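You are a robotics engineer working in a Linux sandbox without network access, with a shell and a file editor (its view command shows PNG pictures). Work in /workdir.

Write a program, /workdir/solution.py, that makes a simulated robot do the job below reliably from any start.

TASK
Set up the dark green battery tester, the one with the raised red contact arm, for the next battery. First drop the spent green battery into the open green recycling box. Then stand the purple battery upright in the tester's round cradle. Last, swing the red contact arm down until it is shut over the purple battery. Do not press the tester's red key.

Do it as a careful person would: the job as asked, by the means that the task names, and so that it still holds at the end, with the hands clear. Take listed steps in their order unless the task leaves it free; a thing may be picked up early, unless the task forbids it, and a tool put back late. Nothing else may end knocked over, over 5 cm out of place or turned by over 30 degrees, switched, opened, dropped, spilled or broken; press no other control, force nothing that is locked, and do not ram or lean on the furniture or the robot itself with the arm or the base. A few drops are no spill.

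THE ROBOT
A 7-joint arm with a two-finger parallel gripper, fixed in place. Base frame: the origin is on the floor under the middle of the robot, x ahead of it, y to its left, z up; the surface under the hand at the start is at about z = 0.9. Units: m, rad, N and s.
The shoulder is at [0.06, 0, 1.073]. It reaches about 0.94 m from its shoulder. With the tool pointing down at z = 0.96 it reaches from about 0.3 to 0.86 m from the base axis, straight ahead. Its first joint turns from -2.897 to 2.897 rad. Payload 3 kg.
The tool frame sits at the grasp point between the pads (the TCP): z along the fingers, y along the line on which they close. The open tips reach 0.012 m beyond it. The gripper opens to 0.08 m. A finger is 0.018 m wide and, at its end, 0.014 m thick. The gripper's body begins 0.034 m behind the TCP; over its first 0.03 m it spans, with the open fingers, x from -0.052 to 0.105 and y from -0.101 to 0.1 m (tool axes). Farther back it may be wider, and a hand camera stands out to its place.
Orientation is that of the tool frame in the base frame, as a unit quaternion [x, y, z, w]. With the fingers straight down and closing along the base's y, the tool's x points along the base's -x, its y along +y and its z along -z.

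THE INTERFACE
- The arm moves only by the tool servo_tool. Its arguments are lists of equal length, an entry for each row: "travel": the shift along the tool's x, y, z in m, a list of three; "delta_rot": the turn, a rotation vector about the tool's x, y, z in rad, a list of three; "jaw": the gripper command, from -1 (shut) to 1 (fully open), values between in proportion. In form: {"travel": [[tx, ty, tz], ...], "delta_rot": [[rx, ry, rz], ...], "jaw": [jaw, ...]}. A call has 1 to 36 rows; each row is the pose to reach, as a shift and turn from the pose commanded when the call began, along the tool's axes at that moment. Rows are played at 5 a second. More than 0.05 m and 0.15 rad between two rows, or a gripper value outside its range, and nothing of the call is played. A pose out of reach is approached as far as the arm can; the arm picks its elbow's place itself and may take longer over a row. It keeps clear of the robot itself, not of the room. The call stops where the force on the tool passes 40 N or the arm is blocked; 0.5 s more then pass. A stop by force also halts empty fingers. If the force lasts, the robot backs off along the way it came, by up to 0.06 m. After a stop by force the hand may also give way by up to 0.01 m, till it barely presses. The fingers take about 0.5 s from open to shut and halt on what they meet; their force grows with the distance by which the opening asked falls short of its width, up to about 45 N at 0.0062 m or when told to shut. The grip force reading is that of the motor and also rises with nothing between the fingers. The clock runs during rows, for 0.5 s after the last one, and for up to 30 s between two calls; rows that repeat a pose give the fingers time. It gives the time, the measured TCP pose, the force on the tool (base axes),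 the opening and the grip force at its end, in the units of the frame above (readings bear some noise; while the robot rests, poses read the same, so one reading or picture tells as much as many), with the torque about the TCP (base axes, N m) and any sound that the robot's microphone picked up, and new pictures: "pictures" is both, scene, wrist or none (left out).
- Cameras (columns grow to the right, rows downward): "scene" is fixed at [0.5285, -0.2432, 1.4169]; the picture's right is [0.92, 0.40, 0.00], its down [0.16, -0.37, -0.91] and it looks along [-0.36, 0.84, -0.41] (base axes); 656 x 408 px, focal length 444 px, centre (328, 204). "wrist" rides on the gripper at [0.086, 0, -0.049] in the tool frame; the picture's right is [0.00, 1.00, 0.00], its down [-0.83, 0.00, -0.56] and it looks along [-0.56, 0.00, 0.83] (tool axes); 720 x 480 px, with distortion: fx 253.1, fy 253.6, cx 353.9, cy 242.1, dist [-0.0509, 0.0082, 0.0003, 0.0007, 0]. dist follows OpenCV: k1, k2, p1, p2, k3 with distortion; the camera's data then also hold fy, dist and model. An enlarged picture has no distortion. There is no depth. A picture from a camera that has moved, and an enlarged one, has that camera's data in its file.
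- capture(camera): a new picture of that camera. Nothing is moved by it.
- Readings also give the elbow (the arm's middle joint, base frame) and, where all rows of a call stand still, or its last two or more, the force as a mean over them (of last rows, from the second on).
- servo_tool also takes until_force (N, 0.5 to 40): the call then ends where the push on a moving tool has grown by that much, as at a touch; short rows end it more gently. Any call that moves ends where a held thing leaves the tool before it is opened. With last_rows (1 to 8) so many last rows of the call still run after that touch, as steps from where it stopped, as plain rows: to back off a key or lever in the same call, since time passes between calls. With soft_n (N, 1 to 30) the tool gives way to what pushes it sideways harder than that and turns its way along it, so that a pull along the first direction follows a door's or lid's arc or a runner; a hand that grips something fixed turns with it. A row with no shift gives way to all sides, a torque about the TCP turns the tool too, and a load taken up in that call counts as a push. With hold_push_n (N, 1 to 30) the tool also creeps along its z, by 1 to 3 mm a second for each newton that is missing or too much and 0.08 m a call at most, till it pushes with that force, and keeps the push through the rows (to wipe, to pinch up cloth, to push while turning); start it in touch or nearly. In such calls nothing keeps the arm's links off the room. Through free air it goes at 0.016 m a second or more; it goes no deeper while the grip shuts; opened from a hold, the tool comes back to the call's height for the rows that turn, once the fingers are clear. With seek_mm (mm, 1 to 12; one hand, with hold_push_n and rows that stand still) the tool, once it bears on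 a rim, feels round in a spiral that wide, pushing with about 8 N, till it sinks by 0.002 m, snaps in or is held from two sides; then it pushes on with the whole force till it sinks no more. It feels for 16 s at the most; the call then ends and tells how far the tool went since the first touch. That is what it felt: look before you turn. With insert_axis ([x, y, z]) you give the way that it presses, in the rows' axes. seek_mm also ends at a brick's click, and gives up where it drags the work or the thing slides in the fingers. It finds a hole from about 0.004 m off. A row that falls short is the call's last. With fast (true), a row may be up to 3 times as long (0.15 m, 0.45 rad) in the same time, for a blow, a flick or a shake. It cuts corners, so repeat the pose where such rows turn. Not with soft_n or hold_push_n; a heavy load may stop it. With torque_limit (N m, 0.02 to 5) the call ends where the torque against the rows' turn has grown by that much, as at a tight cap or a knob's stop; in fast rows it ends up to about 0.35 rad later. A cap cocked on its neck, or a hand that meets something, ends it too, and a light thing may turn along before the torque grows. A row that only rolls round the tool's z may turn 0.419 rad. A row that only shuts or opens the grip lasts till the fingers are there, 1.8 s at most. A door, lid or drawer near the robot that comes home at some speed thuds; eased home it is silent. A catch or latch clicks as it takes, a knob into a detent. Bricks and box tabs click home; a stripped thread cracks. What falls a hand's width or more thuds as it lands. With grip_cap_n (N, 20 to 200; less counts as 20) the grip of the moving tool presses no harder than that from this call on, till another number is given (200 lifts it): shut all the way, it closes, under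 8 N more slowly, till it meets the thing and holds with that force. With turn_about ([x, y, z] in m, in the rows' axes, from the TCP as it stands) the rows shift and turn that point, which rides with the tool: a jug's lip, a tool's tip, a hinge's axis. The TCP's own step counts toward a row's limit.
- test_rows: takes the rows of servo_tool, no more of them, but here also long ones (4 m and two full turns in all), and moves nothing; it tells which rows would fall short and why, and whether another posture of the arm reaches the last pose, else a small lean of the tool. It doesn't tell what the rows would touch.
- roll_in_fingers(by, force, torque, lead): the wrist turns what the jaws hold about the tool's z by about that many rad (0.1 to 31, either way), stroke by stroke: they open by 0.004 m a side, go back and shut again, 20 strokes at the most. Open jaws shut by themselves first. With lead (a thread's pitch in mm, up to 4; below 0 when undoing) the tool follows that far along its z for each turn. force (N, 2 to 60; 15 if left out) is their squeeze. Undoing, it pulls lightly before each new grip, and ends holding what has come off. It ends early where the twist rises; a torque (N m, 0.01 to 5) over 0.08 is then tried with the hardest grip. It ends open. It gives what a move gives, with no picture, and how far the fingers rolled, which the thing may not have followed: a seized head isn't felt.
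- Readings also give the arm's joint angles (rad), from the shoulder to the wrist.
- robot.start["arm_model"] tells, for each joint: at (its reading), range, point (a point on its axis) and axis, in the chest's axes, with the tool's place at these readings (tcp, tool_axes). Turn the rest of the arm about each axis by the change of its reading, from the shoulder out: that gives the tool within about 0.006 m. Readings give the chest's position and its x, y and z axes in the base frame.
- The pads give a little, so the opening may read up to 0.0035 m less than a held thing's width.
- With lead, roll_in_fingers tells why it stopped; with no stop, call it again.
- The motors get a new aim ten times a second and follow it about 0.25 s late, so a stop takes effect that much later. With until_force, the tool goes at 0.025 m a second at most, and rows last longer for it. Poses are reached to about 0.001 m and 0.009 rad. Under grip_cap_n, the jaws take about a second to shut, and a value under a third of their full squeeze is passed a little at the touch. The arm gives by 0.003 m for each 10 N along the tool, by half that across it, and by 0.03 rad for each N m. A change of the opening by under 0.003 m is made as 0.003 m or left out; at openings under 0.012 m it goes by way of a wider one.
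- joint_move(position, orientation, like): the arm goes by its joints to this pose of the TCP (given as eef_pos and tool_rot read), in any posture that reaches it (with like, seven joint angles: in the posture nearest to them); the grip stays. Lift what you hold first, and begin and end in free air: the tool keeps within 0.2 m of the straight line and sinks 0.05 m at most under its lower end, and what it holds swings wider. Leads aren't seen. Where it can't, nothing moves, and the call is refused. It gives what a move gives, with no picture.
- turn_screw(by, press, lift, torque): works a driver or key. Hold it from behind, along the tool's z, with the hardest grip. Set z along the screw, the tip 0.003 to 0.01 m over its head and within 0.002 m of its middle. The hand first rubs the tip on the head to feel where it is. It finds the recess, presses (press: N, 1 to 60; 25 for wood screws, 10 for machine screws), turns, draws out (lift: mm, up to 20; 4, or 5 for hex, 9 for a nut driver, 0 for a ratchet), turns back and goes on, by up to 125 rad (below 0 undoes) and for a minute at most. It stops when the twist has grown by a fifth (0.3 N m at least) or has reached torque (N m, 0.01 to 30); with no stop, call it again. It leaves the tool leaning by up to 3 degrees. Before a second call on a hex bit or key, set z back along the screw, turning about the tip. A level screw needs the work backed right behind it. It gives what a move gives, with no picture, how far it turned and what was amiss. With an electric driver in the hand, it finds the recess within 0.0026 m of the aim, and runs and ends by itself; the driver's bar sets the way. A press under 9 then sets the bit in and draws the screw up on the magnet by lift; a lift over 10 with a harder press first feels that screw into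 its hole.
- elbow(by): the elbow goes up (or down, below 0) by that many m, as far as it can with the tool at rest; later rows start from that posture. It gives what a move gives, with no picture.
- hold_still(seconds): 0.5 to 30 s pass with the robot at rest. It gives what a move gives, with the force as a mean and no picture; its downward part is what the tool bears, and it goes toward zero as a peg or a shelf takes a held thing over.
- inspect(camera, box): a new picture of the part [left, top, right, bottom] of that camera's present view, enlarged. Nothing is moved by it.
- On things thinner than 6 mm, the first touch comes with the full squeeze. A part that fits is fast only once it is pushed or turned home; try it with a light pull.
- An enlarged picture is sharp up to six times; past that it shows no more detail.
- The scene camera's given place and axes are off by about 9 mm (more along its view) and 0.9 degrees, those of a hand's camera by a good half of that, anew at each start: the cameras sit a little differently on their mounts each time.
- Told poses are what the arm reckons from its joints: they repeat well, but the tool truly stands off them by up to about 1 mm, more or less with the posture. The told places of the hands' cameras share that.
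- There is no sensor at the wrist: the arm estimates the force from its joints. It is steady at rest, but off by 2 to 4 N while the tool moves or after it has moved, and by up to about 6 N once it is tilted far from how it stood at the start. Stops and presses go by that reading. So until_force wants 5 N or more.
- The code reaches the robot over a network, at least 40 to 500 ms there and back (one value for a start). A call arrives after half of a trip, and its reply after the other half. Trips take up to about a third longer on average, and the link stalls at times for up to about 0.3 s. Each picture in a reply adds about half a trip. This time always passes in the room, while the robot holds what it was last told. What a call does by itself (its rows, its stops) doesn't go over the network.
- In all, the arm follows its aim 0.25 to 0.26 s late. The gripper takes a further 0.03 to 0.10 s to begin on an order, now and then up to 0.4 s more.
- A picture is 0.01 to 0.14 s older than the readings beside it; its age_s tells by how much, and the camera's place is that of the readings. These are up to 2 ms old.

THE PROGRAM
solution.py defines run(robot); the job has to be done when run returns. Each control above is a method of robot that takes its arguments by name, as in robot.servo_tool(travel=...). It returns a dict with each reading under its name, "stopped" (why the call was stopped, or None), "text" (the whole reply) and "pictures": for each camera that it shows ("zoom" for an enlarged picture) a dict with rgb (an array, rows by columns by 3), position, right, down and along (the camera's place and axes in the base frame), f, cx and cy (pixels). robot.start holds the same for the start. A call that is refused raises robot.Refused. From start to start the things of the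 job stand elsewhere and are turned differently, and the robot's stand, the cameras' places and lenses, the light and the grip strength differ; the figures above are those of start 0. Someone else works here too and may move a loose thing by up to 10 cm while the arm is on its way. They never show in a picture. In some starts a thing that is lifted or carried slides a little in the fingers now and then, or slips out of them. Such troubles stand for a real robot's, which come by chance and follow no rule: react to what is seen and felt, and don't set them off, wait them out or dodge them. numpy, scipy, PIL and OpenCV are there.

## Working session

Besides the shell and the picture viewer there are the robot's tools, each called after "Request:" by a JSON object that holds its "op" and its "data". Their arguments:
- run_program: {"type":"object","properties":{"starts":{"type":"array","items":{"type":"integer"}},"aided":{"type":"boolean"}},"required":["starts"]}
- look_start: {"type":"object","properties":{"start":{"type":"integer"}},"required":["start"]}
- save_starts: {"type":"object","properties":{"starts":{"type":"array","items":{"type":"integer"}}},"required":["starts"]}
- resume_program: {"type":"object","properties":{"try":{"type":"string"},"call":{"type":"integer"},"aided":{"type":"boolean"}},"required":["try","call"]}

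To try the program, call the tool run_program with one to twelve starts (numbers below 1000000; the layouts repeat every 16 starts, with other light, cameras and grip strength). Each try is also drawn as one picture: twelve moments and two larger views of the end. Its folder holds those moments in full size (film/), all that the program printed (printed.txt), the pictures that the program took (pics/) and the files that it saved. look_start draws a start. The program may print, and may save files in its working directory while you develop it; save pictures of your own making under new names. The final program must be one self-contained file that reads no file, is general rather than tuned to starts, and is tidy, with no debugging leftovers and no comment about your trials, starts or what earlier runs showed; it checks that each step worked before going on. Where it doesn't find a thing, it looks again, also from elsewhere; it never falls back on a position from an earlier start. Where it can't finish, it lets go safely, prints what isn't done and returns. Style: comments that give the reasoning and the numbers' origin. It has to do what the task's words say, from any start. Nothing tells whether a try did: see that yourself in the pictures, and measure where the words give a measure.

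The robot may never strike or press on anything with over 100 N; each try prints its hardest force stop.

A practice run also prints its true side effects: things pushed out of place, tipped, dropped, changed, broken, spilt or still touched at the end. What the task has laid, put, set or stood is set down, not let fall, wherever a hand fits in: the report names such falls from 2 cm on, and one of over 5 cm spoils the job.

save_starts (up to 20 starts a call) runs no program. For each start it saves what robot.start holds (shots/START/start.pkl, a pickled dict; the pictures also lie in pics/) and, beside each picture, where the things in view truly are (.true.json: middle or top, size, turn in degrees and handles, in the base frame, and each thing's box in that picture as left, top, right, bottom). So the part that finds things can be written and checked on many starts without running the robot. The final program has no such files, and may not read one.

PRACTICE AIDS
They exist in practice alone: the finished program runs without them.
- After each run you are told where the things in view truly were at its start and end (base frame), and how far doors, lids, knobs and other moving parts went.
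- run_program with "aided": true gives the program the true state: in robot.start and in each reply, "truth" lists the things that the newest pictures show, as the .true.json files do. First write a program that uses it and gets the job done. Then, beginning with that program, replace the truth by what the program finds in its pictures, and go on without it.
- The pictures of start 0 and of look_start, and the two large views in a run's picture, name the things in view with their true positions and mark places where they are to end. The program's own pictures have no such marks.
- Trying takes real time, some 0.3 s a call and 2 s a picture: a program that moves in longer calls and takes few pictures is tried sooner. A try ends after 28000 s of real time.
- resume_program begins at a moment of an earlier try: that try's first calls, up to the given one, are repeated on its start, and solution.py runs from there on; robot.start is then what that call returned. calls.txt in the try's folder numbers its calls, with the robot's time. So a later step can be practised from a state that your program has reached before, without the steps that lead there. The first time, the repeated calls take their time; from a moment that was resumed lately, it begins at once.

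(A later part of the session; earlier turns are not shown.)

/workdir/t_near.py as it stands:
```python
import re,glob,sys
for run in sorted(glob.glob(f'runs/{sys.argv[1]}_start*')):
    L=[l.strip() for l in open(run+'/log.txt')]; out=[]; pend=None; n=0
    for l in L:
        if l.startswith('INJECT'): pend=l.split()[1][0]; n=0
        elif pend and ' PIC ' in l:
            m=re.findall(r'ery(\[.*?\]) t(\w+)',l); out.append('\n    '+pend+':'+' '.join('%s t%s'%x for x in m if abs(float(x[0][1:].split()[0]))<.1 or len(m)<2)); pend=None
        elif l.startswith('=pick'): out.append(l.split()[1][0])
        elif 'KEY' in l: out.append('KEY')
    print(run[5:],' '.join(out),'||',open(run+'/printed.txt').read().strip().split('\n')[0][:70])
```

Request:
{"op": "run_program", "data": {"starts": [6008,6009,6010,6011,6012,6013,6014,6015], "aided": true}}

```text
start 6008: the program ran to its end; ended at 193 s after 192 calls; force stops 0; side effects: cell on the floor; picture: runs/069_start6008/film.png
truly, at the start (base frame, m): battery middle [0.267, 0.536, 0.965], turned -135.0 degrees; battery recycling box middle [0.355, 0.658, 0.965], turned 142.0 degrees; battery middle [0.271, 0.278, 0.93], turned -39.0 degrees; battery cradle top [0.267, 0.536, 0.935], turned -45.0 degrees; battery tester contact arm middle [0.307, 0.576, 1.052], turned to 105.0 degrees (shut 0.0, open 105.0); soap press lever middle [0.042, 0.65, 1.217], turned to -0.0 degrees (shut 0.0, open 55.0); soap press ram middle [0.069, 0.677, 1.051], slid to 0.0 (shut 0.0, open 0.037); soap press punch middle [0.069, 0.677, 1.001], slid to -0.0 (shut 0.0, open 0.01); duster middle [0.207, 0.867, 1.309], its own corners [[0.125, 0.938, 1.238], [0.271, 0.789, 1.242], [0.284, 0.801, 1.24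], [0.139, 0.95, 1.242]], 13% lying open; soap bar middle [-0.062, 0.525, 0.913], turned -45.0 degrees
truly, at the end (base frame, m): battery recycling box middle [0.357, 0.659, 0.965], turned 142.0 degrees; battery middle [-0.773, 0.687, 0.017], turned -36.0 degrees; battery cradle top [0.267, 0.536, 0.935], turned -45.0 degrees; battery tester contact arm middle [0.307, 0.576, 1.052], turned to 105.0 degrees (shut 0.0, open 105.0); battery test key middle [0.304, 0.46, 0.942], slid to -0.0 (shut 0.0, open 0.003); light bulb middle [0.38, 0.281, 0.956], turned -135.0 degrees; soap press lever middle [0.042, 0.65, 1.217], turned to -0.0 degrees (shut 0.0, open 55.0); light bulb middle [0.437, 0.225, 0.956], turned -135.0 degrees; soap press ram middle [0.069, 0.677, 1.051], slid to 0.0 (shut 0.0, open 0.037); soap press punch middle [0.069, 0.677, 1.001], slid to -0.0 (shut 0.0, open 0.01); light bulb middle [0.494, 0.168, 0.956], turned -135.0 degrees; bulb test key middle [0.55, 0.274, 0.957], slid to -0.0 (shut 0.0, open 0.003); soap bar middle [-0.062, 0.525, 0.913], turned -45.0 degrees
truly, parts that move: battery tester contact arm turns from 0 (shut) to 105 (open) degrees: 105 at the start, 105 to 105 on the way, 105 at the end; soap press lever turns from 0 (shut) to 55 (open) degrees: -0 at the start, -0 to -0 on the way, -0 at the end; soap press ram slides from 0 (shut) to 37 (open) mm: 0 at the start, 0 to 0 on the way, 0 at the end; soap press punch slides from 0 (shut) to 10 (open) mm: -0 at the start, -0 to -0 on the way, -0 at the end; battery test key slides from 0 (shut) to 3 (open) mm: -0 at the start, -0 to -0 on the way, -0 at the end; bulb test key slides from 0 (shut) to 3 (open) mm: -0 at the start, -0 to -0 on the way, -0 at the end
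Stopped: the purple battery is not to be seen.
Not done: stand the purple battery in the cradle; shut the contact arm.

start 6009: the program ran to its end; ended at 284 s after 186 calls; force stops 0; side effects: none; picture: runs/069_start6009/film.png
truly, at the start (base frame, m): battery middle [0.303, 0.501, 0.965], turned -135.0 degrees; battery recycling box middle [0.501, 0.511, 0.965], turned -146.0 degrees; battery middle [0.361, 0.026, 0.93], turned -26.0 degrees; battery cradle top [0.303, 0.501, 0.935], turned -45.0 degrees; battery tester contact arm middle [0.342, 0.54, 1.052], turned to 105.0 degrees (shut 0.0, open 105.0); soap press lever middle [0.078, 0.615, 1.217], turned to -0.0 degrees (shut 0.0, open 55.0); soap press ram middle [0.105, 0.642, 1.051], slid to 0.0 (shut 0.0, open 0.037); soap press punch middle [0.105, 0.642, 1.001], slid to -0.0 (shut 0.0, open 0.01); duster middle [0.242, 0.831, 1.309], its own corners [[0.16, 0.903, 1.238], [0.306, 0.753, 1.242], [0.319, 0.766, 1.24], [0.175, 0.915, 1.242]], 13% lying open; soap bar middle [0.093, 0.371, 0.913], turned -45.0 degrees; soap bar middle [0.015, 0.449, 0.913], turned -45.0 degrees; battery test key middle [0.339, 0.424, 0.942], slid to -0.0 (shut 0.0, open 0.003)
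truly, at the end (base frame, m): battery recycling box middle [0.499, 0.509, 0.965], turned -146.0 degrees; battery middle [0.303, 0.502, 0.965], turned -21.0 degrees; battery cradle top [0.303, 0.501, 0.935], turned -45.0 degrees; battery tester contact arm middle [0.298, 0.496, 1.005], turned to 1.4 degrees (shut 0.0, open 105.0); battery test key middle [0.339, 0.424, 0.942], slid to -0.0 (shut 0.0, open 0.003); light bulb middle [0.416, 0.246, 0.956], turned -135.0 degrees; soap press lever middle [0.078, 0.615, 1.217], turned to -0.0 degrees (shut 0.0, open 55.0); soap bar middle [0.093, 0.371, 0.913], turned -45.0 degrees; light bulb middle [0.472, 0.19, 0.956], turned -135.0 degrees; soap press ram middle [0.105, 0.642, 1.051], slid to 0.0 (shut 0.0, open 0.037); soap press punch middle [0.105, 0.642, 1.001], slid to -0.0 (shut 0.0, open 0.01); soap bar middle [0.015, 0.449, 0.913], turned -45.0 degrees; light bulb middle [0.529, 0.133, 0.956], turned -135.0 degrees; bulb test key middle [0.585, 0.239, 0.957], slid to -0.0 (shut 0.0, open 0.003)
truly, parts that move: battery tester contact arm turns from 0 (shut) to 105 (open) degrees: 105 at the start, 1.3 to 105 on the way, 1.4 at the end; soap press lever turns from 0 (shut) to 55 (open) degrees: -0 at the start, -0 to -0 on the way, -0 at the end; soap press ram slides from 0 (shut) to 37 (open) mm: 0 at the start, 0 to 0 on the way, 0 at the end; soap press punch slides from 0 (shut) to 10 (open) mm: -0 at the start, -0 to -0 on the way, -0 at the end; battery test key slides from 0 (shut) to 3 (open) mm: -0 at the start, -0 to -0 on the way, -0 at the end; bulb test key slides from 0 (shut) to 3 (open) mm: -0 at the start, -0 to -0 on the way, -0 at the end
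Done.

start 6010: the program ran to its end; ended at 153 s after 135 calls; force stops 0; side effects: none; picture: runs/069_start6010/film.png
truly, at the start (base frame, m): battery middle [0.16, 0.618, 0.965], turned -90.0 degrees; battery recycling box middle [0.157, 0.77, 0.965], turned -2.0 degrees; battery middle [0.418, 0.326, 0.93], turned 58.0 degrees; battery cradle top [0.16, 0.618, 0.935], turned 0.0 degrees; battery tester contact arm middle [0.16, 0.674, 1.052], turned to 105.0 degrees (shut 0.0, open 105.0); light bulb middle [0.42, 0.518, 0.956], turned -90.0 degrees; soap press lever middle [-0.08, 0.54, 1.217], turned to -0.0 degrees (shut 0.0, open 55.0); light bulb middle [0.5, 0.518, 0.956], turned -90.0 degrees; battery test key middle [0.24, 0.59, 0.942], slid to -0.0 (shut 0.0, open 0.003)
truly, at the end (base frame, m): battery recycling box middle [0.157, 0.77, 0.965], turned -2.0 degrees; battery middle [0.16, 0.618, 0.965], turned 46.0 degrees; battery cradle top [0.16, 0.618, 0.935], turned 0.0 degrees; battery tester contact arm middle [0.16, 0.611, 1.006], turned to 2.8 degrees (shut 0.0, open 105.0); battery test key middle [0.24, 0.59, 0.942], slid to -0.0 (shut 0.0, open 0.003); light bulb middle [0.42, 0.518, 0.956], turned -90.0 degrees; soap press lever middle [-0.08, 0.54, 1.217], turned to -0.0 degrees (shut 0.0, open 55.0); soap bar middle [0.077, 0.378, 0.913], turned 0.0 degrees; light bulb middle [0.5, 0.518, 0.956], turned -90.0 degrees; soap press ram middle [-0.08, 0.578, 1.051], slid to 0.0 (shut 0.0, open 0.037); soap press punch middle [-0.08, 0.578, 1.001], slid to -0.0 (shut 0.0, open 0.01); soap bar middle [-0.033, 0.378, 0.913], turned 0.0 degrees; light bulb middle [0.58, 0.518, 0.956], turned -90.0 degrees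; bulb test key middle [0.545, 0.633, 0.957], slid to -0.0 (shut 0.0, open 0.003)
truly, parts that move: battery tester contact arm turns from 0 (shut) to 105 (open) degrees: 105 at the start, 2.1 to 105 on the way, 2.8 at the end; soap press lever turns from 0 (shut) to 55 (open) degrees: -0 at the start, -0 to -0 on the way, -0 at the end; battery test key slides from 0 (shut) to 3 (open) mm: -0 at the start, -0 to -0 on the way, -0 at the end; soap press ram slides from 0 (shut) to 37 (open) mm: 0 at the start, 0 to 0 on the way, 0 at the end; soap press punch slides from 0 (shut) to 10 (open) mm: -0 at the start, -0 to -0 on the way, -0 at the end; bulb test key slides from 0 (shut) to 3 (open) mm: -0 at the start, -0 to -0 on the way, -0 at the end
Done.

start 6011: the program ran to its end; ended at 533 s after 239 calls; force stops 0; side effects: none; picture: runs/069_start6011/film.png
truly, at the start (base frame, m): battery middle [0.303, 0.501, 0.965], turned -135.0 degrees; battery recycling box middle [0.488, 0.536, 0.965], turned -37.0 degrees; battery middle [0.286, 0.317, 0.93], turned 131.0 degrees; battery cradle top [0.303, 0.501, 0.935], turned -45.0 degrees; battery tester contact arm middle [0.342, 0.54, 1.052], turned to 105.0 degrees (shut 0.0, open 105.0); soap press lever middle [0.078, 0.615, 1.217], turned to -0.0 degrees (shut 0.0, open 55.0); soap press ram middle [0.105, 0.642, 1.051], slid to 0.0 (shut 0.0, open 0.037); soap press punch middle [0.105, 0.642, 1.001], slid to -0.0 (shut 0.0, open 0.01); duster middle [0.242, 0.832, 1.309], its own corners [[0.16, 0.903, 1.238], [0.306, 0.753, 1.242], [0.319, 0.766, 1.24], [0.175, 0.915, 1.242]], 13% lying open; soap bar middle [0.054, 0.409, 0.913], turned -45.0 degrees; soap bar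 middle [-0.023, 0.487, 0.913], turned -45.0 degrees; battery test key middle [0.339, 0.424, 0.942], slid to -0.0 (shut 0.0, open 0.003)
truly, at the end (base frame, m): battery recycling box middle [0.491, 0.532, 0.965], turned -33.0 degrees; battery middle [0.29, 0.673, 0.917], turned 142.0 degrees; battery cradle top [0.303, 0.501, 0.935], turned -45.0 degrees; battery tester contact arm middle [0.342, 0.54, 1.052], turned to 105.0 degrees (shut 0.0, open 105.0); battery test key middle [0.339, 0.424, 0.942], slid to -0.0 (shut 0.0, open 0.003); light bulb middle [0.416, 0.246, 0.956], turned -135.0 degrees; soap press lever middle [0.078, 0.615, 1.217], turned to -0.0 degrees (shut 0.0, open 55.0); light bulb middle [0.472, 0.19, 0.956], turned -135.0 degrees; soap bar middle [0.054, 0.409, 0.913], turned -45.0 degrees; soap press ram middle [0.105, 0.642, 1.051], slid to 0.0 (shut 0.0, open 0.037); soap press punch middle [0.105, 0.642, 1.001], slid to -0.0 (shut 0.0, open 0.01); light bulb middle [0.529, 0.133, 0.956], turned -135.0 degrees; bulb test key middle [0.585, 0.239, 0.957], slid to -0.0 (shut 0.0, open 0.003); soap bar middle [-0.023, 0.487, 0.913], turned -45.0 degrees
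truly, parts that move: battery tester contact arm turns from 0 (shut) to 105 (open) degrees: 105 at the start, 105 to 105 on the way, 105 at the end; soap press lever turns from 0 (shut) to 55 (open) degrees: -0 at the start, -0 to -0 on the way, -0 at the end; soap press ram slides from 0 (shut) to 37 (open) mm: 0 at the start, 0 to 0 on the way, 0 at the end; soap press punch slides from 0 (shut) to 10 (open) mm: -0 at the start, -0 to -0 on the way, -0 at the end; battery test key slides from 0 (shut) to 3 (open) mm: -0 at the start, -0 to -0 on the way, -0 at the end; bulb test key slides from 0 (shut) to 3 (open) mm: -0 at the start, -0 to -0 on the way, -0 at the end; engraver head slides from -50 (shut) to 105 (open) mm: 100 at the start, 100 to 100 on the way, 100 at the end
Stopped: the purple battery can't be taken from where it is.
Not done: stand the purple battery in the cradle; shut the contact arm.

start 6012: the program ran to its end; ended at 406 s after 330 calls; force stops 0; side effects: none; picture: runs/069_start6012/film.png
truly, at the start (base frame, m): battery middle [0.303, 0.571, 0.965], turned -135.0 degrees; battery recycling box middle [0.521, 0.556, 0.965], turned 35.0 degrees; battery middle [0.286, 0.439, 0.93], turned -29.0 degrees; battery cradle top [0.303, 0.571, 0.935], turned -45.0 degrees; battery tester contact arm middle [0.342, 0.611, 1.052], turned to 105.0 degrees (shut 0.0, open 105.0); soap press lever middle [0.078, 0.686, 1.217], turned to -0.0 degrees (shut 0.0, open 55.0); battery test key middle [0.339, 0.495, 0.942], slid to -0.0 (shut 0.0, open 0.003); light bulb middle [0.416, 0.317, 0.956], turned -135.0 degrees; light bulb middle [0.472, 0.26, 0.956], turned -135.0 degrees; soap press ram middle [0.105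, 0.713, 1.051], slid to 0.0 (shut 0.0, open 0.037)
truly, at the end (base frame, m): battery recycling box middle [0.521, 0.556, 0.965], turned 35.0 degrees; battery middle [0.302, 0.571, 0.965], turned 30.0 degrees; battery cradle top [0.303, 0.571, 0.935], turned -45.0 degrees; battery tester contact arm middle [0.298, 0.566, 1.005], turned to 1.4 degrees (shut 0.0, open 105.0); battery test key middle [0.339, 0.495, 0.942], slid to -0.0 (shut 0.0, open 0.003); light bulb middle [0.416, 0.317, 0.956], turned -135.0 degrees; soap press lever middle [0.078, 0.686, 1.217], turned to -0.0 degrees (shut 0.0, open 55.0); light bulb middle [0.472, 0.26, 0.956], turned -135.0 degrees; soap press ram middle [0.105, 0.713, 1.051], slid to 0.0 (shut 0.0, open 0.037); soap bar middle [0.021, 0.513, 0.913], turned -45.0 degrees; soap press punch middle [0.105, 0.713, 1.001], slid to -0.0 (shut 0.0, open 0.01); light bulb middle [0.529, 0.204, 0.956], turned -135.0 degrees; bulb test key middle [0.585, 0.31, 0.957], slid to -0.0 (shut 0.0, open 0.003)
truly, parts that move: battery tester contact arm turns from 0 (shut) to 105 (open) degrees: 105 at the start, 1.4 to 105 on the way, 1.4 at the end; soap press lever turns from 0 (shut) to 55 (open) degrees: -0 at the start, -0 to -0 on the way, -0 at the end; battery test key slides from 0 (shut) to 3 (open) mm: -0 at the start, -0 to -0 on the way, -0 at the end; soap press ram slides from 0 (shut) to 37 (open) mm: 0 at the start, 0 to 0 on the way, 0 at the end; soap press punch slides from 0 (shut) to 10 (open) mm: -0 at the start, -0 to -0 on the way, -0 at the end; bulb test key slides from 0 (shut) to 3 (open) mm: -0 at the start, -0 to -0 on the way, -0 at the end; engraver start key slides from 0 (shut) to 3 (open) mm: -0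 at the start, -0 to -0 on the way, -0 at the end; engraver bit turns from 0 (shut) to 360 (open) degrees: 0 at the start, 0 to 0 on the way, 0 at the end
Done.

start 6013: the program ran to its end; ended at 296 s after 316 calls; force stops 0; side effects: none; picture: runs/069_start6013/film.png
truly, at the start (base frame, m): battery middle [0.267, 0.536, 0.965], turned -135.0 degrees; battery recycling box middle [0.481, 0.528, 0.965], turned 34.0 degrees; battery middle [0.128, 0.308, 0.93], turned 2.0 degrees; battery cradle top [0.267, 0.536, 0.935], turned -45.0 degrees; battery tester contact arm middle [0.307, 0.576, 1.052], turned to 105.0 degrees (shut 0.0, open 105.0); soap press lever middle [0.042, 0.65, 1.217], turned to -0.0 degrees (shut 0.0, open 55.0); soap press ram middle [0.069, 0.677, 1.051], slid to 0.0 (shut 0.0, open 0.037); soap press punch middle [0.069, 0.677, 1.001], slid to -0.0 (shut 0.0, open 0.01); soap bar middle [-0.016, 0.479, 0.913], turned -45.0 degrees; soap bar middle [-0.093, 0.557, 0.913], turned -45.0 degrees; battery test key middle [0.304, 0.46, 0.942], slid to -0.0 (shut 0.0, open 0.003); duster middle [0.206, 0.867, 1.309], its own corners [[0.125, 0.938, 1.238], [0.271, 0.789, 1.242], [0.284, 0.801, 1.24], [0.139, 0.95, 1.242]], 13% lying open
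truly, at the end (base frame, m): battery recycling box middle [0.481, 0.528, 0.965], turned 34.0 degrees; battery middle [0.269, 0.536, 0.965], turned -159.0 degrees; battery cradle top [0.267, 0.536, 0.935], turned -45.0 degrees; battery tester contact arm middle [0.262, 0.531, 1.005], turned to 1.4 degrees (shut 0.0, open 105.0); battery test key middle [0.304, 0.46, 0.942], slid to -0.0 (shut 0.0, open 0.003); light bulb middle [0.38, 0.282, 0.956], turned -135.0 degrees; soap press lever middle [0.042, 0.65, 1.217], turned to -0.0 degrees (shut 0.0, open 55.0); light bulb middle [0.437, 0.225, 0.956], turned -135.0 degrees; soap press ram middle [0.069, 0.677, 1.051], slid to 0.0 (shut 0.0, open 0.037); soap bar middle [-0.016, 0.479, 0.913], turned -45.0 degrees; soap press punch middle [0.069, 0.677, 1.001], slid to -0.0 (shut 0.0, open 0.01); light bulb middle [0.494, 0.168, 0.956], turned -135.0 degrees; bulb test key middle [0.55, 0.274, 0.957], slid to -0.0 (shut 0.0, open 0.003)
truly, parts that move: battery tester contact arm turns from 0 (shut) to 105 (open) degrees: 105 at the start, 1.2 to 105 on the way, 1.4 at the end; soap press lever turns from 0 (shut) to 55 (open) degrees: -0 at the start, -0 to -0 on the way, -0 at the end; soap press ram slides from 0 (shut) to 37 (open) mm: 0 at the start, 0 to 0 on the way, 0 at the end; soap press punch slides from 0 (shut) to 10 (open) mm: -0 at the start, -0 to -0 on the way, -0 at the end; battery test key slides from 0 (shut) to 3 (open) mm: -0 at the start, -0 to -0 on the way, -0 at the end; bulb test key slides from 0 (shut) to 3 (open) mm: -0 at the start, -0 to -0 on the way, -0 at the end
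Done.

start 6014: the program ran to its end; ended at 521 s after 434 calls; force stops 0; side effects: none; picture: runs/069_start6014/film.png
truly, at the start (base frame, m): battery middle [0.232, 0.571, 0.965], turned -135.0 degrees; battery recycling box middle [0.388, 0.616, 0.965], turned -56.0 degrees; battery middle [0.172, 0.427, 0.93], turned -34.0 degrees; battery cradle top [0.232, 0.571, 0.935], turned -45.0 degrees; battery tester contact arm middle [0.271, 0.611, 1.052], turned to 105.0 degrees (shut 0.0, open 105.0); soap press lever middle [0.007, 0.686, 1.217], turned to -0.0 degrees (shut 0.0, open 55.0); soap press ram middle [0.034, 0.713, 1.051], slid to 0.0 (shut 0.0, open 0.037); soap bar middle [-0.022, 0.486, 0.913], turned -45.0 degrees; soap press punch middle [0.034, 0.713, 1.001], slid to -0.0 (shut 0.0, open 0.01); soap bar middle [-0.1, 0.564, 0.913], turned -45.0 degrees; battery test key middle [0.269, 0.495, 0.942], slid to -0.0 (shut 0.0, open 0.003)
truly, at the end (base frame, m): battery recycling box middle [0.388, 0.616, 0.965], turned -56.0 degrees; battery middle [0.231, 0.572, 0.965], turned 90.0 degrees; battery cradle top [0.232, 0.571, 0.935], turned -45.0 degrees; battery tester contact arm middle [0.227, 0.566, 1.005], turned to 1.4 degrees (shut 0.0, open 105.0); battery test key middle [0.269, 0.495, 0.942], slid to -0.0 (shut 0.0, open 0.003); light bulb middle [0.345, 0.317, 0.956], turned -135.0 degrees; soap press lever middle [0.007, 0.686, 1.217], turned to -0.0 degrees (shut 0.0, open 55.0); light bulb middle [0.402, 0.26, 0.956], turned -135.0 degrees; soap press ram middle [0.034, 0.713, 1.051], slid to 0.0 (shut 0.0, open 0.037); soap bar middle [-0.025, 0.483, 0.913], turned -51.0 degrees; soap press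 punch middle [0.034, 0.713, 1.001], slid to -0.0 (shut 0.0, open 0.01); light bulb middle [0.458, 0.204, 0.956], turned -135.0 degrees; bulb test key middle [0.515, 0.31, 0.957], slid to -0.0 (shut 0.0, open 0.003); soap bar middle [-0.1, 0.564, 0.913], turned -45.0 degrees
truly, parts that move: battery tester contact arm turns from 0 (shut) to 105 (open) degrees: 105 at the start, 1.3 to 105 on the way, 1.4 at the end; soap press lever turns from 0 (shut) to 55 (open) degrees: -0 at the start, -0 to -0 on the way, -0 at the end; soap press ram slides from 0 (shut) to 37 (open) mm: 0 at the start, 0 to 0 on the way, 0 at the end; soap press punch slides from 0 (shut) to 10 (open) mm: -0 at the start, -0 to -0 on the way, -0 at the end; battery test key slides from 0 (shut) to 3 (open) mm: -0 at the start, -0 to -0 on the way, -0 at the end; bulb test key slides from 0 (shut) to 3 (open) mm: -0 at the start, -0 to -0 on the way, -0 at the end; engraver start key slides from 0 (shut) to 3 (open) mm: -0 at the start, -0 to -0 on the way, -0 at the end
Done.

start 6015: the program ran to its end; ended at 236 s after 122 calls; force stops 0; side effects: none; picture: runs/069_start6015/film.png
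truly, at the start (base frame, m): battery middle [0.267, 0.536, 0.965], turned -135.0 degrees; battery recycling box middle [0.434, 0.588, 0.965], turned -45.0 degrees; battery middle [0.338, 0.198, 0.93], turned -161.0 degrees; battery cradle top [0.267, 0.536, 0.935], turned -45.0 degrees; battery tester contact arm middle [0.307, 0.576, 1.052], turned to 105.0 degrees (shut 0.0, open 105.0); soap press lever middle [0.042, 0.65, 1.217], turned to -0.0 degrees (shut 0.0, open 55.0); battery test key middle [0.304, 0.46, 0.942], slid to -0.0 (shut 0.0, open 0.003); duster middle [0.207, 0.867, 1.309], its own corners [[0.125, 0.938, 1.238], [0.271, 0.789, 1.242], [0.284, 0.801, 1.24], [0.139, 0.95, 1.242]], 13% lying open; light bulb middle [0.38, 0.281, 0.956], turned -135.0 degrees; soap press ram middle [0.069, 0.677, 1.051], slid to 0.0 (shut 0.0, open 0.037); soap press punch middle [0.069, 0.677, 1.001], slid to -0.0 (shut 0.0, open 0.01)
truly, at the end (base frame, m): battery middle [0.056, 0.456, 0.917], turned 0.0 degrees; battery recycling box middle [0.434, 0.588, 0.965], turned -45.0 degrees; battery middle [0.338, 0.198, 0.93], turned -161.0 degrees; battery cradle top [0.267, 0.536, 0.935], turned -45.0 degrees; battery tester contact arm middle [0.307, 0.576, 1.052], turned to 105.0 degrees (shut 0.0, open 105.0); battery test key middle [0.304, 0.46, 0.942], slid to -0.0 (shut 0.0, open 0.003); light bulb middle [0.38, 0.281, 0.956], turned -135.0 degrees; soap press lever middle [0.042, 0.65, 1.217], turned to -0.0 degrees (shut 0.0, open 55.0); light bulb middle [0.437, 0.225, 0.956], turned -135.0 degrees; soap press ram middle [0.069, 0.677, 1.051], slid to 0.0 (shut 0.0, open 0.037); soap bar middle [-0.01, 0.472, 0.913], turned -45.0 degrees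; soap press punch middle [0.069, 0.677, 1.001], slid to -0.0 (shut 0.0, open 0.01); light bulb middle [0.494, 0.168, 0.956], turned -135.0 degrees; bulb test key middle [0.55, 0.274, 0.957], slid to -0.0 (shut 0.0, open 0.003)
truly, parts that move: battery tester contact arm turns from 0 (shut) to 105 (open) degrees: 105 at the start, 105 to 105 on the way, 105 at the end; soap press lever turns from 0 (shut) to 55 (open) degrees: -0 at the start, -0 to -0 on the way, -0 at the end; battery test key slides from 0 (shut) to 3 (open) mm: -0 at the start, -0 to -0 on the way, -0 at the end; soap press ram slides from 0 (shut) to 37 (open) mm: 0 at the start, 0 to 0 on the way, 0 at the end; soap press punch slides from 0 (shut) to 10 (open) mm: -0 at the start, -0 to -0 on the way, -0 at the end; bulb test key slides from 0 (shut) to 3 (open) mm: -0 at the start, -0 to -0 on the way, -0 at the end; engraver start key slides from 0 (shut) to 3 (open) mm: -0 at the start, -0 to -0 on the way, -0 at the end; engraver quill slides from 0 (shut) to 6 (open) mm: -0 at the start, -0 to -0 on the way, -0 at the end
Stopped: the green battery could not be brought to the box.
Not done: drop the green battery into the box; stand the purple battery in the cradle; shut the contact arm.
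```

```bash
cd /workdir && python3 t_near.py $(ls runs | tail -1 | cut -c1-3)
```

```text
069_start6008 T 
    g:[0.0083 -0.0035 0.976] t26 T T 
    p:[-0.003 0.0121 0.976] t35 T T 
    p: || Stopped: the purple battery is not to be seen.
069_start6009 T 
    g:[0.0001 0.0008 0.965] t0 T T 
    p:[0.0705 0.1084 0.917] t90 T T T 
    p:[0.0028 0.0178 0.985] t0 T || Done.
069_start6010 T 
    g:[0.0068 -0.009 0.976] t31 T T 
    p:[-0.0105 0.0168 0.985] t0 T 
    p:[-0.0013 -0.0011 0.965] t0 || Done.
069_start6011 T 
    g:[-0.0148 0.0137 0.985] t0 T T 
    p:[0.0663 -0.0482 0.963] t162 F F F F F F F || Stopped: the purple battery can't be taken from where it is.
069_start6012 T 
    g:[0.0049 0.0084 0.985] t0 T F T 
    p: T F T T 
    p: T F T T T T || Done.
069_start6013 T 
    g: T T 
    p: T F T F T 
    p: T T || Done.
069_start6014 T 
    g: T T 
    p: T T T T T T T T T F F T T T T T T 
    p:[-0.013 0.0066 0.985] t0 T || Done.
069_start6015 T 
    g: F F F F F F F || Stopped: the green battery could not be brought to the box.
```

```bash
cd /workdir && for s in 6015 6011; do echo == $s; sed -n '/INJECT/,$p' runs/069_start$s/log.txt | tail -n 260 | grep ">pick\|=fit_freely\|STOP\|^      =plan_grasp\|=travel False\|>slide_box\|=slide_box\|=measure" | sed 's/^ *//' | cut -c1-170 | tail -26; grep PIC runs/069_start$s/log.txt | tail -2 | sed 's/; cr.*//' | cut -c1-170; done
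```

```text
== 6015
=plan_grasp ([-0.1973 0.0756 0.9195 -0.03 0], 0.08) (0.5s)
=plan_grasp (None, None) (0.5s)
>pick green B([-0.2063 0.0932 0.9165] ax [-0.718 -0.696 0])
=plan_grasp (None, None) (0.5s)
>pick green B([-0.2064 0.0932 0.9165] ax [-0.707 -0.707 0])
=fit_freely (B([-0.2064 0.0932 0.9155] ax [-0.715 -0.699 -0.013]), 0.7766) (1.1s)
=measure B([-0.2064 0.0932 0.9155] ax [-0.715 -0.699 -0.013]) (5.2s)
=plan_grasp (None, None) (0.4s)
>pick green B([-0.2068 0.0929 0.9165] ax [-0.707 -0.707 0])
=fit_freely (B([-0.2063 0.0929 0.9155] ax [-0.733 -0.681 0.012]), 0.7612) (1.1s)
=measure B([-0.2063 0.0929 0.9155] ax [-0.733 -0.681 0.012]) (5.4s)
=plan_grasp (None, None) (0.5s)
>pick green B([-0.2067 0.0929 0.9165] ax [-0.721 -0.693 0])
=fit_freely (B([-0.2063 0.0932 0.9153] ax [-0.715 -0.699 -0.009]), 0.7607) (1.0s)
=measure B([-0.2063 0.0932 0.9153] ax [-0.715 -0.699 -0.009]) (5.1s)
=plan_grasp (None, None) (0.4s)
>pick green B([-0.2067 0.0931 0.9165] ax [-0.707 -0.707 0])
=fit_freely (B([-0.2062 0.093 0.9152] ax [-0.729 -0.684 0.012]), 0.7713) (1.1s)
=measure B([-0.2062 0.093 0.9152] ax [-0.729 -0.684 0.012]) (5.4s)
=plan_grasp (None, None) (0.4s)
>pick green B([-0.2071 0.0928 0.9165] ax [-0.721 -0.693 0])
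=fit_freely (B([-0.2056 0.0931 0.915] ax [-0.704 -0.711 -0.005]), 0.763) (1.2s)
=measure B([-0.2056 0.0931 0.915] ax [-0.704 -0.711 -0.005]) (5.5s)
=plan_grasp (None, None) (0.4s)
        #116 PIC 32 wrist ery[-0.2053 0.0929 0.917] t90; box[0.1547 -0.0823 0.965] t0; ery[-0.1896 -0.289 0.93] t0
        #120 PIC 33 wrist ery[-0.2053 0.0929 0.917] t90; box[0.1547 -0.0823 0.965] t0; ery[-0.1896 -0.289 0.93] t0
== 6011
=measure B([0.1154 0.1088 0.9164] ax [-0.99 -0.144 -0.006]) (7.6s)
=plan_grasp (None, None) (0.4s)
>slide_box -0.01
=slide_box True (6.0s)
>pick purple B([0.1111 0.1306 0.9165] ax [-0.992 -0.126 0])
=fit_freely (B([0.1128 0.1301 0.9177] ax [-0.992 -0.125 -0.02]), 0.9382) (1.3s)
=measure B([0.1128 0.1301 0.9177] ax [-0.992 -0.125 -0.02]) (14.2s)
=plan_grasp ([0.1128 0.1301 0.9207 -1.708 0], 0.08) (0.4s)
#158 servo r6 t 302.7 [0.1189 0.1248 0.9459 -1.722 -0.0134] F [1.8 -0.1 2.2] w 0.08 g 0 q [1.5 0.6 -0.3 1.5 0.2 1 2] STOP stopped in row 5: the arm was blocked (forearm o
>pick purple B([0.113 0.13 0.9165] ax [-0.994 -0.105 0])
=fit_freely (B([0.1123 0.1303 0.9169] ax [-0.995 -0.1 0.016]), 0.9391) (1.2s)
=measure B([0.1123 0.1303 0.9169] ax [-0.995 -0.1 0.016]) (13.4s)
=plan_grasp ([0.1123 0.1303 0.9199 -1.733 0], 0.08) (0.4s)
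#179 servo r6 t 364.9 [0.1179 0.1293 0.9542 -1.735 -0.0216] F [1.8 -2.1 0.3] w 0.08 g 0.1 q [1.5 0.6 -0.4 1.5 0.3 1 2] STOP stopped in row 5: the arm was blocked (forearm
>pick purple B([0.1128 0.1298 0.9165] ax [-0.994 -0.105 0])
=fit_freely (B([0.1126 0.1302 0.9168] ax [-0.993 -0.116 -0.005]), 0.9359) (1.1s)
=measure B([0.1126 0.1302 0.9168] ax [-0.993 -0.116 -0.005]) (14.4s)
=plan_grasp ([0.1126 0.1302 0.9198 -1.716 0], 0.08) (0.4s)
#202 servo r6 t 438.1 [0.1183 0.1285 0.9561 -1.722 -0.0179] F [2 -0.6 0.2] w 0.08 g 0 q [1.6 0.7 -0.4 1.5 0.3 1 2] STOP stopped in row 5: the arm was blocked (forearm on 
>pick purple B([0.1129 0.1301 0.9165] ax [-0.996 -0.084 0])
=fit_freely (B([0.1127 0.1306 0.917] ax [-0.995 -0.1 -0.02]), 0.9444) (1.2s)
=measure B([0.1127 0.1306 0.917] ax [-0.995 -0.1 -0.02]) (11.1s)
=plan_grasp ([0.1127 0.1306 0.92 -1.733 0], 0.08) (0.4s)
#223 servo r6 t 493.6 [0.1189 0.1292 0.9569 -1.74 -0.018] F [2 -0.9 0.7] w 0.08 g 0 q [1.5 0.7 -0.4 1.5 0.3 1 2] STOP stopped in row 5: the arm was blocked (forearm on so
>slide_box -0.1094
=slide_box True (2.8s)
  #227 PIC 43 wrist ery[0.1237 -0.0152 0.921] t90; box[0.1406 -0.0209 0.965] t0; ery[0.1137 0.1298 0.917] t90
    #239 PIC 44 wrist ery[0.1381 -0.1121 0.921] t90; box[0.1551 -0.1122 0.965] t0; ery[0.1137 0.1298 0.917] t90
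```

```bash
cd /workdir && ls && cat build.sh && wc -l src/*.py
```

```text
__pycache__
aided1.py
bat.pkl
boxset.pkl
build.sh
core.py
core_old.py
crops.py
devtail.py
fk.py
greenset.pkl
hsv.pkl
inj.sh
inject.py
inject_near.py
inject_old.py
inject_tight.py
injt.sh
lay.py
lib0.py
mont.py
ov.py
ovb.py
ovl.py
pics
pics.py
post.py
probe_find.py
rect.py
runs
s2.sh
sh.sh
sheet.py
shots
solution.py
solution_v061.py
src
src_before_box
src_v061
src_v064
src_v068
src_v1
src_v2
src_v3
st.py
start0
summ.py
t_1226.py
t_band.py
t_bat.py
t_bend.py
t_box.py
t_box2.py
t_box3.py
t_box4.py
t_cal.py
t_drag.py
t_drops.py
t_fa.py
t_first.py
t_fp.py
t_free.py
t_g2.py
t_g3.py
t_g3x.py
t_g4.py
t_g5.py
t_gauge.py
t_green.py
t_hook.py
t_hook2.py
t_hsv.py
t_lab.py
t_map.py
t_near.py
t_ov.py
t_pocket.py
t_pocket2.py
t_q7.py
t_rim.py
t_room.py
t_room2.py
t_room3.py
t_room4.py
t_route.py
t_s.py
t_s2.py
t_s3.py
t_s4.py
t_seated.py
t_sight.py
t_spot.py
t_start.py
t_things.py
tab.py
v
#!/bin/bash
# build.sh [dev]: assemble solution.py from src; "dev" appends the recording wrapper
cd /workdir; cat src/*.py > core.py; cp core.py solution.py
[ "$1" = dev ] && cat devtail.py >> solution.py
python3 -m py_compile solution.py
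   30 src/00_head.py
  175 src/10_camera.py
  117 src/20_tester.py
  290 src/30_things.py
  179 src/40_hand.py
  180 src/50_room.py
  669 src/60_job.py
 1640 total
```

```bash
cd /workdir && cat src/00_head.py src/10_camera.py src/20_tester.py
```

```text
"""Set up the dark green battery tester for the next battery.

The spent green battery goes into the recycling box, the purple one is stood in the cradle, and
the contact arm is swung down on it. Each step ends with a look at what it did, and is taken up
again from what is seen if a battery slid, fell or was moved. Should one fall where the box keeps
the hand from it, the box is slid aside, and slid back at the end.

The cameras give no depth, so things are found by fitting models of their known size to the
pictures. The tester is found first. It sets the bench frame, in which all later poses are given:
the origin lies under the cradle's middle, u points to the tester's back, v to its left, z up.
Units are m, rad and N.
"""

import cv2
import numpy as np
from scipy import ndimage
from scipy.optimize import least_squares
from scipy.spatial.transform import Rotation

# Hue from and to (degrees), least saturation and least value (of 255). Taken from the things'
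# own pixels and widened, as light, shade and the cameras' colour casts vary.
COLOURS = {
    "red": (342, 373, 0.45, 30),
    "dark green": (115, 205, 0.18, 6),
    "box green": (78, 122, 0.40, 6),
    "purple": (245, 305, 0.32, 20),
    "yellow": (32, 60, 0.74, 35),
    "wood": (18, 42, 0.42, 12),
}
UP = np.array([0.0, 0.0, 1.0])


# ---------------------------------------------------------------- cameras and colours

def spin(angle):
    """Rotation about the vertical."""
    c, s = np.cos(angle), np.sin(angle)
    return np.array([[c, -s, 0.0], [s, c, 0.0], [0.0, 0.0, 1.0]])


def unit(vectors):
    return vectors / (np.linalg.norm(vectors, axis=-1, keepdims=True) + 1e-12)


def wrapped(angle):
    return (angle + np.pi) % (2 * np.pi) - np.pi


def grid(*axes):
    """All combinations of the given coordinates, one to a row."""
    return np.stack(np.meshgrid(*axes, indexing="ij"), -1).reshape(-1, len(axes)).astype(float)


class Picture:
    """One picture, with its colour masks and edge channels worked out on demand."""

    def __init__(self, data):
        self.data = data
        # A slight blur takes the grain out of the colours.
        self.rgb = cv2.GaussianBlur(data["rgb"].astype(np.float32), (0, 0), 0.7)
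        self.layers = {}

    def layer(self, name):
        if name not in self.layers:
            self.layers[name] = self.work_out(name).astype(np.float32)
        return self.layers[name]

    def work_out(self, name):
        red, green, blue = np.moveaxis(self.rgb, -1, 0)
        if name == "brightness":
            return self.rgb.mean(-1)
        # These two rise from wood, metal or a finger to the purple label and to its yellow foot.
        if name == "purple edge":
            return blue + np.minimum(red, blue) - 2 * green
        if name == "yellow edge":
            return green - 2 * blue
        if name == "redness":
            # Red over green, smoothed against the grain that rules in deep shade.
            return (cv2.GaussianBlur(red, (0, 0), 1.5) + 0.5) / (cv2.GaussianBlur(green, (0, 0), 1.5) + 0.01)
        if name == "label green":
            # In the shade its hue is the box's, but it is the purer green; under a sheen it is the bluer.
            return np.maximum(red, blue) + 5 < green * np.where(blue > 1.05 * red, 0.72, 0.52)
        hue, saturation, value = np.moveaxis(cv2.cvtColor(self.rgb, cv2.COLOR_RGB2HSV), -1, 0)
        if name == "grey":
            return (saturation < 0.4) & (value > 22)
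        low, high, least_saturation, least_value = COLOURS[name]
        return ((hue - low) % 360 <= high - low) & (saturation >= least_saturation) & (value >= least_value)

    def read(self, name, pixels):
        """The layer at these pixels; NaN outside the picture."""
        layer = self.layer(name)
        x, y = np.nan_to_num(np.moveaxis(pixels, -1, 0), nan=-9.0)
        return ndimage.map_coordinates(layer, [y, x], order=1, cval=np.nan)

    def blobs(self, name, least_area):
        """The pixels (column, row) of each patch of a colour, largest first."""
        labels, count = ndimage.label(self.layer(name))
        sizes = np.bincount(labels.ravel())[1:]
        order = [k for k in np.argsort(-sizes)[:40] if sizes[k] >= least_area]
        return [np.argwhere(labels == k + 1)[:, ::-1].astype(float) for k in order]


class View:
    """A picture with its camera placed in a frame (x, y, heading in the base frame).

    mount corrects the camera's told place: a shift and a turn in its own axes.
    """

    def __init__(self, picture, frame=(0.0, 0.0, 0.0), mount=np.zeros(6)):
        data = picture.data
        self.picture = picture
        told = np.column_stack([data["right"], data["down"], data["along"]])
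        back = spin(-frame[2])
        self.place = back @ (data["position"] + told @ mount[:3] - [frame[0], frame[1], 0.0])
        self.axes = back @ told @ Rotation.from_rotvec(mount[3:]).as_matrix()
        self.focal = np.array([data["f"], data.get("fy", data["f"])])
        self.centre = np.array([data["cx"], data["cy"]])
        self.distortion = np.asarray(data.get("dist", np.zeros(5)), float)

    def project(self, points):
        """The pixels of points, by OpenCV's lens model; NaN for those behind the camera."""
        local = (points - self.place) @ self.axes
        depth = np.where(local[..., 2] > 0.01, local[..., 2], np.nan)
        x, y = local[..., 0] / depth, local[..., 1] / depth
        k1, k2, p1, p2, k3 = self.distortion
        r2 = x * x + y * y
        radial = 1 + r2 * (k1 + r2 * (k2 + r2 * k3))
        bent = np.stack([x * radial + 2 * p1 * x * y + p2 * (r2 + 2 * x * x),
                         y * radial + p1 * (r2 + 2 * y * y) + 2 * p2 * x * y], -1)
        return self.centre + self.focal * bent

    def on_level(self, pixels, height):
        """Where the rays through these pixels meet the level plane at that height."""
        flat = (np.reshape(pixels, (-1, 1, 2)) - self.centre) / self.focal
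        flat = cv2.undistortPoints(flat, np.eye(3), self.distortion)[:, 0]
        rays = np.column_stack([flat, np.ones(len(flat))]) @ self.axes.T
        fall = np.where(rays[:, 2] < -0.02, rays[:, 2], np.nan)
        return self.place + rays * ((height - self.place[2]) / fall)[:, None]

    def shows(self, name, points):
        return self.picture.read(name, self.project(points))

    def share(self, name, points, unseen=0.5):
        """The share of the points (last but one axis) that show a colour."""
        return np.nan_to_num(self.shows(name, points), nan=unseen).mean(-1)


def placed(points, poses):
    """Model points put at each of the poses (x, y, heading)."""
    x, y, heading = np.atleast_2d(poses).T[:, :, None]
    c, s = np.cos(heading), np.sin(heading)
    return np.stack([x + c * points[:, 0] - s * points[:, 1],
                     y + s * points[:, 0] + c * points[:, 1],
                     0 * x + points[:, 2]], -1)


def climb(score, pose, steps, rounds=4):
    """Grid search round a pose, with the steps halved in each round."""
    offsets = grid(*[[0, -1, 1, -2, 2]] * len(pose)) * steps
    for k in range(rounds):
        poses = pose + offsets / 2 ** k
        scores = score(poses)
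        # A flat top is common with colour masks: take its middle.
        pose = poses[scores >= scores.max() - 0.003].mean(0)
    return pose, float(score(pose[None])[0])


def find_edges(view, channel, points, tangents, inwards, reach):
    """Look across each model edge, up to reach (m), for the steepest rise of a channel.

    Returns which points found an edge, the edges' pixels and their normals.
    """
    pixels = view.project(points)
    along = unit(view.project(points + 1e-4 * tangents) - pixels)
    normals = along[:, ::-1] * [1, -1]
    normals *= np.sign(np.sum(normals * (view.project(points + 1e-4 * inwards) - pixels), 1))[:, None]
    span = max(2.0, reach * view.focal[0] / np.median(np.linalg.norm(points - view.place, axis=1)))
    steps = np.arange(-np.ceil(span) - 1, np.ceil(span) + 1.1, 0.5)
    lines = pixels[:, None] + steps[:, None] * normals[:, None]
    profiles = np.mean([view.picture.read(channel, lines + k * along[:, None]) for k in (-1, 0, 1)], 0)
    slopes = np.nan_to_num(ndimage.gaussian_filter1d(profiles, 1.2, axis=1, order=1, mode="nearest"))
    # Of two like edges the nearer wins; a parabola through its peak gives the fraction of a pixel.
    best = 1 + np.argmax((slopes * (1 - 0.4 * (steps / steps[-1]) ** 2))[:, 1:-1], 1)
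    before, peak, after = (slopes[np.arange(len(best)), best + k] for k in (-1, 0, 1))
    offsets = steps[best] + 0.25 * np.clip((before - after) / np.minimum(before - 2 * peak + after, -1e-6), -2, 2)
    # An edge far weaker than the others is grain, or lies in a shadow.
    found = (peak > max(0.5, 0.3 * np.percentile(peak, 75))) & (np.abs(offsets) < span)
    return found, (pixels + offsets[:, None] * normals)[found], normals[found]


def misses(view, points, pixels, normals):
    """How far (px) the projected model points lie from the edges found for them."""
    return np.nan_to_num(np.sum((view.project(points) - pixels) * normals, 1), nan=30.0)


def solve(residuals, start, spread):
    """Robust least squares; residuals in pixels, spread is each unknown's prior uncertainty."""
    start, spread = np.asarray(start, float), np.asarray(spread, float)

    def with_prior(scaled):
        # The Cauchy loss is applied by hand so that the prior stays quadratic.
        r = residuals(start + scaled * spread)
        return np.concatenate([np.sign(r) * np.sqrt(np.log1p(r * r)), scaled])

    return start + spread * least_squares(with_prior, np.zeros(len(start)), max_nfev=40).x


# ---------------------------------------------------------------- finding the tester

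# The tester's measures in the bench frame, triangulated from close pictures of it.
COUNTER, DECK, KEY_TOP = 0.9, 0.935, 0.946     # heights; the deck is also the cradle's floor
CRADLE_DEPTH = 0.020
CRADLE_TOP = DECK + CRADLE_DEPTH
KEY = np.array([-0.028, -0.080])               # the red key's middle
PANEL = (0.0069, 0.0329, -0.110, -0.050)       # the pale panel: u from and to, v from and to
PANEL_TOP = 0.9353
WINDOWS = [(0.0219, 0.0287, -0.1039, -0.0895), (0.0219, 0.0287, -0.0704, -0.0560)]  # dark, in the panel
PIVOT = np.array([0.043, 0.0, 1.004])          # the contact arm's hinge
RAISED = np.radians(105)                       # ... and its top stop


def arm_point(angle, radius):
    """A point on the contact arm's middle line; angle 0 is level, over the cradle."""
    return PIVOT + np.multiply.outer(radius, [-np.cos(angle), 0.0, np.sin(angle)])


def tester_score(view, poses):
    """How well the tester's colours fit at each pose (x, y, heading of its back), 0 to 1.

    It wants a red key on a dark green case that ends where it should, a raised red arm and a
    pale panel. The yellow bulb tester has a red key too, but none of the rest.
    """
    def share(name, points, unseen=0.5):
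        return view.share(name, placed(points, poses), unseen)

    key = grid(KEY[0] + np.array([-0.008, 0.008]), KEY[1] + np.linspace(-0.012, 0.012, 4), [KEY_TOP])
    deck = np.vstack([grid([-0.048, -0.02, 0.0, 0.02, 0.048], [-0.04], [DECK]),
                      grid([-0.05, -0.002, 0.048], [-0.06, -0.085, -0.11], [DECK]),
                      grid([-0.07], [-0.11, -0.07, -0.03, 0.0, 0.025], [COUNTER + 0.004]),
                      grid([-0.05, -0.03], [0.028], [DECK])])
    around = np.vstack([grid([-0.09], np.linspace(-0.13, 0.05, 6), [COUNTER]),
                        grid([-0.07, -0.03, 0.01], [-0.148, 0.066], [COUNTER])])
    arm = arm_point(RAISED, np.linspace(0.015, 0.085, 8))
    panel = grid([0.012, 0.017], np.linspace(-0.106, -0.054, 5), [DECK])
    light = [np.nan_to_num(view.shows("brightness", placed(p, poses)), nan=40.0) for p in (panel, deck)]
    pale = (light[0] > 1.4 * np.median(light[1], axis=1, keepdims=True) + 3).mean(1)
    return (2 * share("red", key, 0.0) + 3 * share("dark green", deck) + 2 * (1 - share("dark green", around))
            + 1.5 * share("red", arm) + 1.5 * pale) / 10


def spot_tester(view):
    """The best tester pose in a picture and its score; every key-sized red patch is tried."""
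    best = (None, 0.0)
    headings = np.radians(np.arange(0, 360, 6))
    for blob in view.picture.blobs("red", 8):
        points = view.on_level(blob, KEY_TOP)[:, :2]
        key = points.mean(0)
        # Within the arm's reach, and of about the key's size (24 by 36 mm).
        if not (np.linalg.norm(key) < 1.1 and 0.004 < points.std(0).max() < 0.04):
            continue
        poses = np.array([[*(key - spin(h)[:2, :2] @ KEY), h] for h in headings])
        scores = tester_score(view, poses)
        if scores.max() > 0.5:
            found = climb(lambda p: tester_score(view, p), poses[np.argmax(scores)], [0.005, 0.005, 0.05])
            best = max(best, found, key=lambda f: f[1])
    return best


def rectangle_edges(bounds, height, spacing, brighter_inside):
    """Points, tangents and directions towards the bright side on a level rectangle."""
    u0, u1, v0, v1 = bounds
    corners = np.array([[u0, v0, height], [u1, v0, height], [u1, v1, height], [u0, v1, height]])
    rows = []
    for a, b in zip(corners, np.roll(corners, -1, 0)):
        tangent = unit(b - a)
        inward = np.cross(UP, tangent) * (1 if brighter_inside else -1)
        count = max(2, round(np.linalg.norm(b - a) / spacing))
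        rows += [(point, tangent, inward) for point in np.linspace(a + 0.002 * tangent, b - 0.002 * tangent, count)]
    return np.array(rows)


def trace_panel(picture, frame, mount):
    """Edges of the tester's pale panel in a close picture, or None.

    The panel is printed flat, so its outline is the same from every side and in every light.
    """
    frame, score = climb(lambda p: tester_score(View(picture, mount=mount), p), frame, [0.005, 0.005, 0.02])
    if score < 0.7:
        return None
    outline = rectangle_edges(PANEL, PANEL_TOP, 0.003, True)
    windows = [rectangle_edges(window, PANEL_TOP, 0.003, False) for window in WINDOWS]
    rise = np.zeros(3)
    for reach in (0.006, 0.003, 0.002, 0.0012):
        # The small windows could be mistaken for the outline until the fit is close.
        points, tangents, inwards = np.concatenate([outline] + windows * (reach < 0.003)).transpose(1, 0, 2)
        found, pixels, normals = find_edges(View(picture, frame, mount), "brightness",
                                            points + rise, tangents, inwards, reach)
        # The height is left free, as the camera's told place may be off along its view.
        fit = solve(lambda x: misses(View(picture, x[:3], mount), points[found] + x[3] * UP, pixels, normals),
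                    [*frame, rise[2]], [0.01, 0.01, 0.1, 0.01])
        frame, rise = fit[:3], fit[3] * UP
    error = misses(View(picture, frame, mount), points[found] + rise, pixels, normals)
    # A true fit has most of the outline within a pixel; glare or a finger may take the rest.
    if np.sum(np.abs(error) < 1.0) < 0.6 * len(points):
        return None
    return picture, points[found], pixels, normals


def calibrate(traces, frame):
    """The tester's pose and the hand camera's mount error that explain all traces together."""
    def residuals(frame, mount, traces):
        return np.concatenate([misses(View(picture, frame, mount), *edges) for picture, *edges in traces])

    # Priors: the mount is off by some 5 mm and half a degree (robot's data sheet).
    fit = solve(lambda x: residuals(x[:3], x[3:], traces), [*frame, 0, 0, 0, 0, 0, 0],
                [0.05, 0.05, 0.2] + [0.005] * 3 + [0.009] * 3)
    frame, mount = fit[:3], fit[3:]
    error = np.median(np.abs(residuals(frame, mount, traces)))
    # The arm's own error (up to 1 mm) depends on its posture, so the last view, taken in
    # the posture of the work at the cradle, has the last word on the place.
    place = solve(lambda x: residuals([*x, frame[2]], mount, traces[-1:]), frame[:2], [0.002, 0.002])
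    return np.array([*place, frame[2]]), mount, error
```

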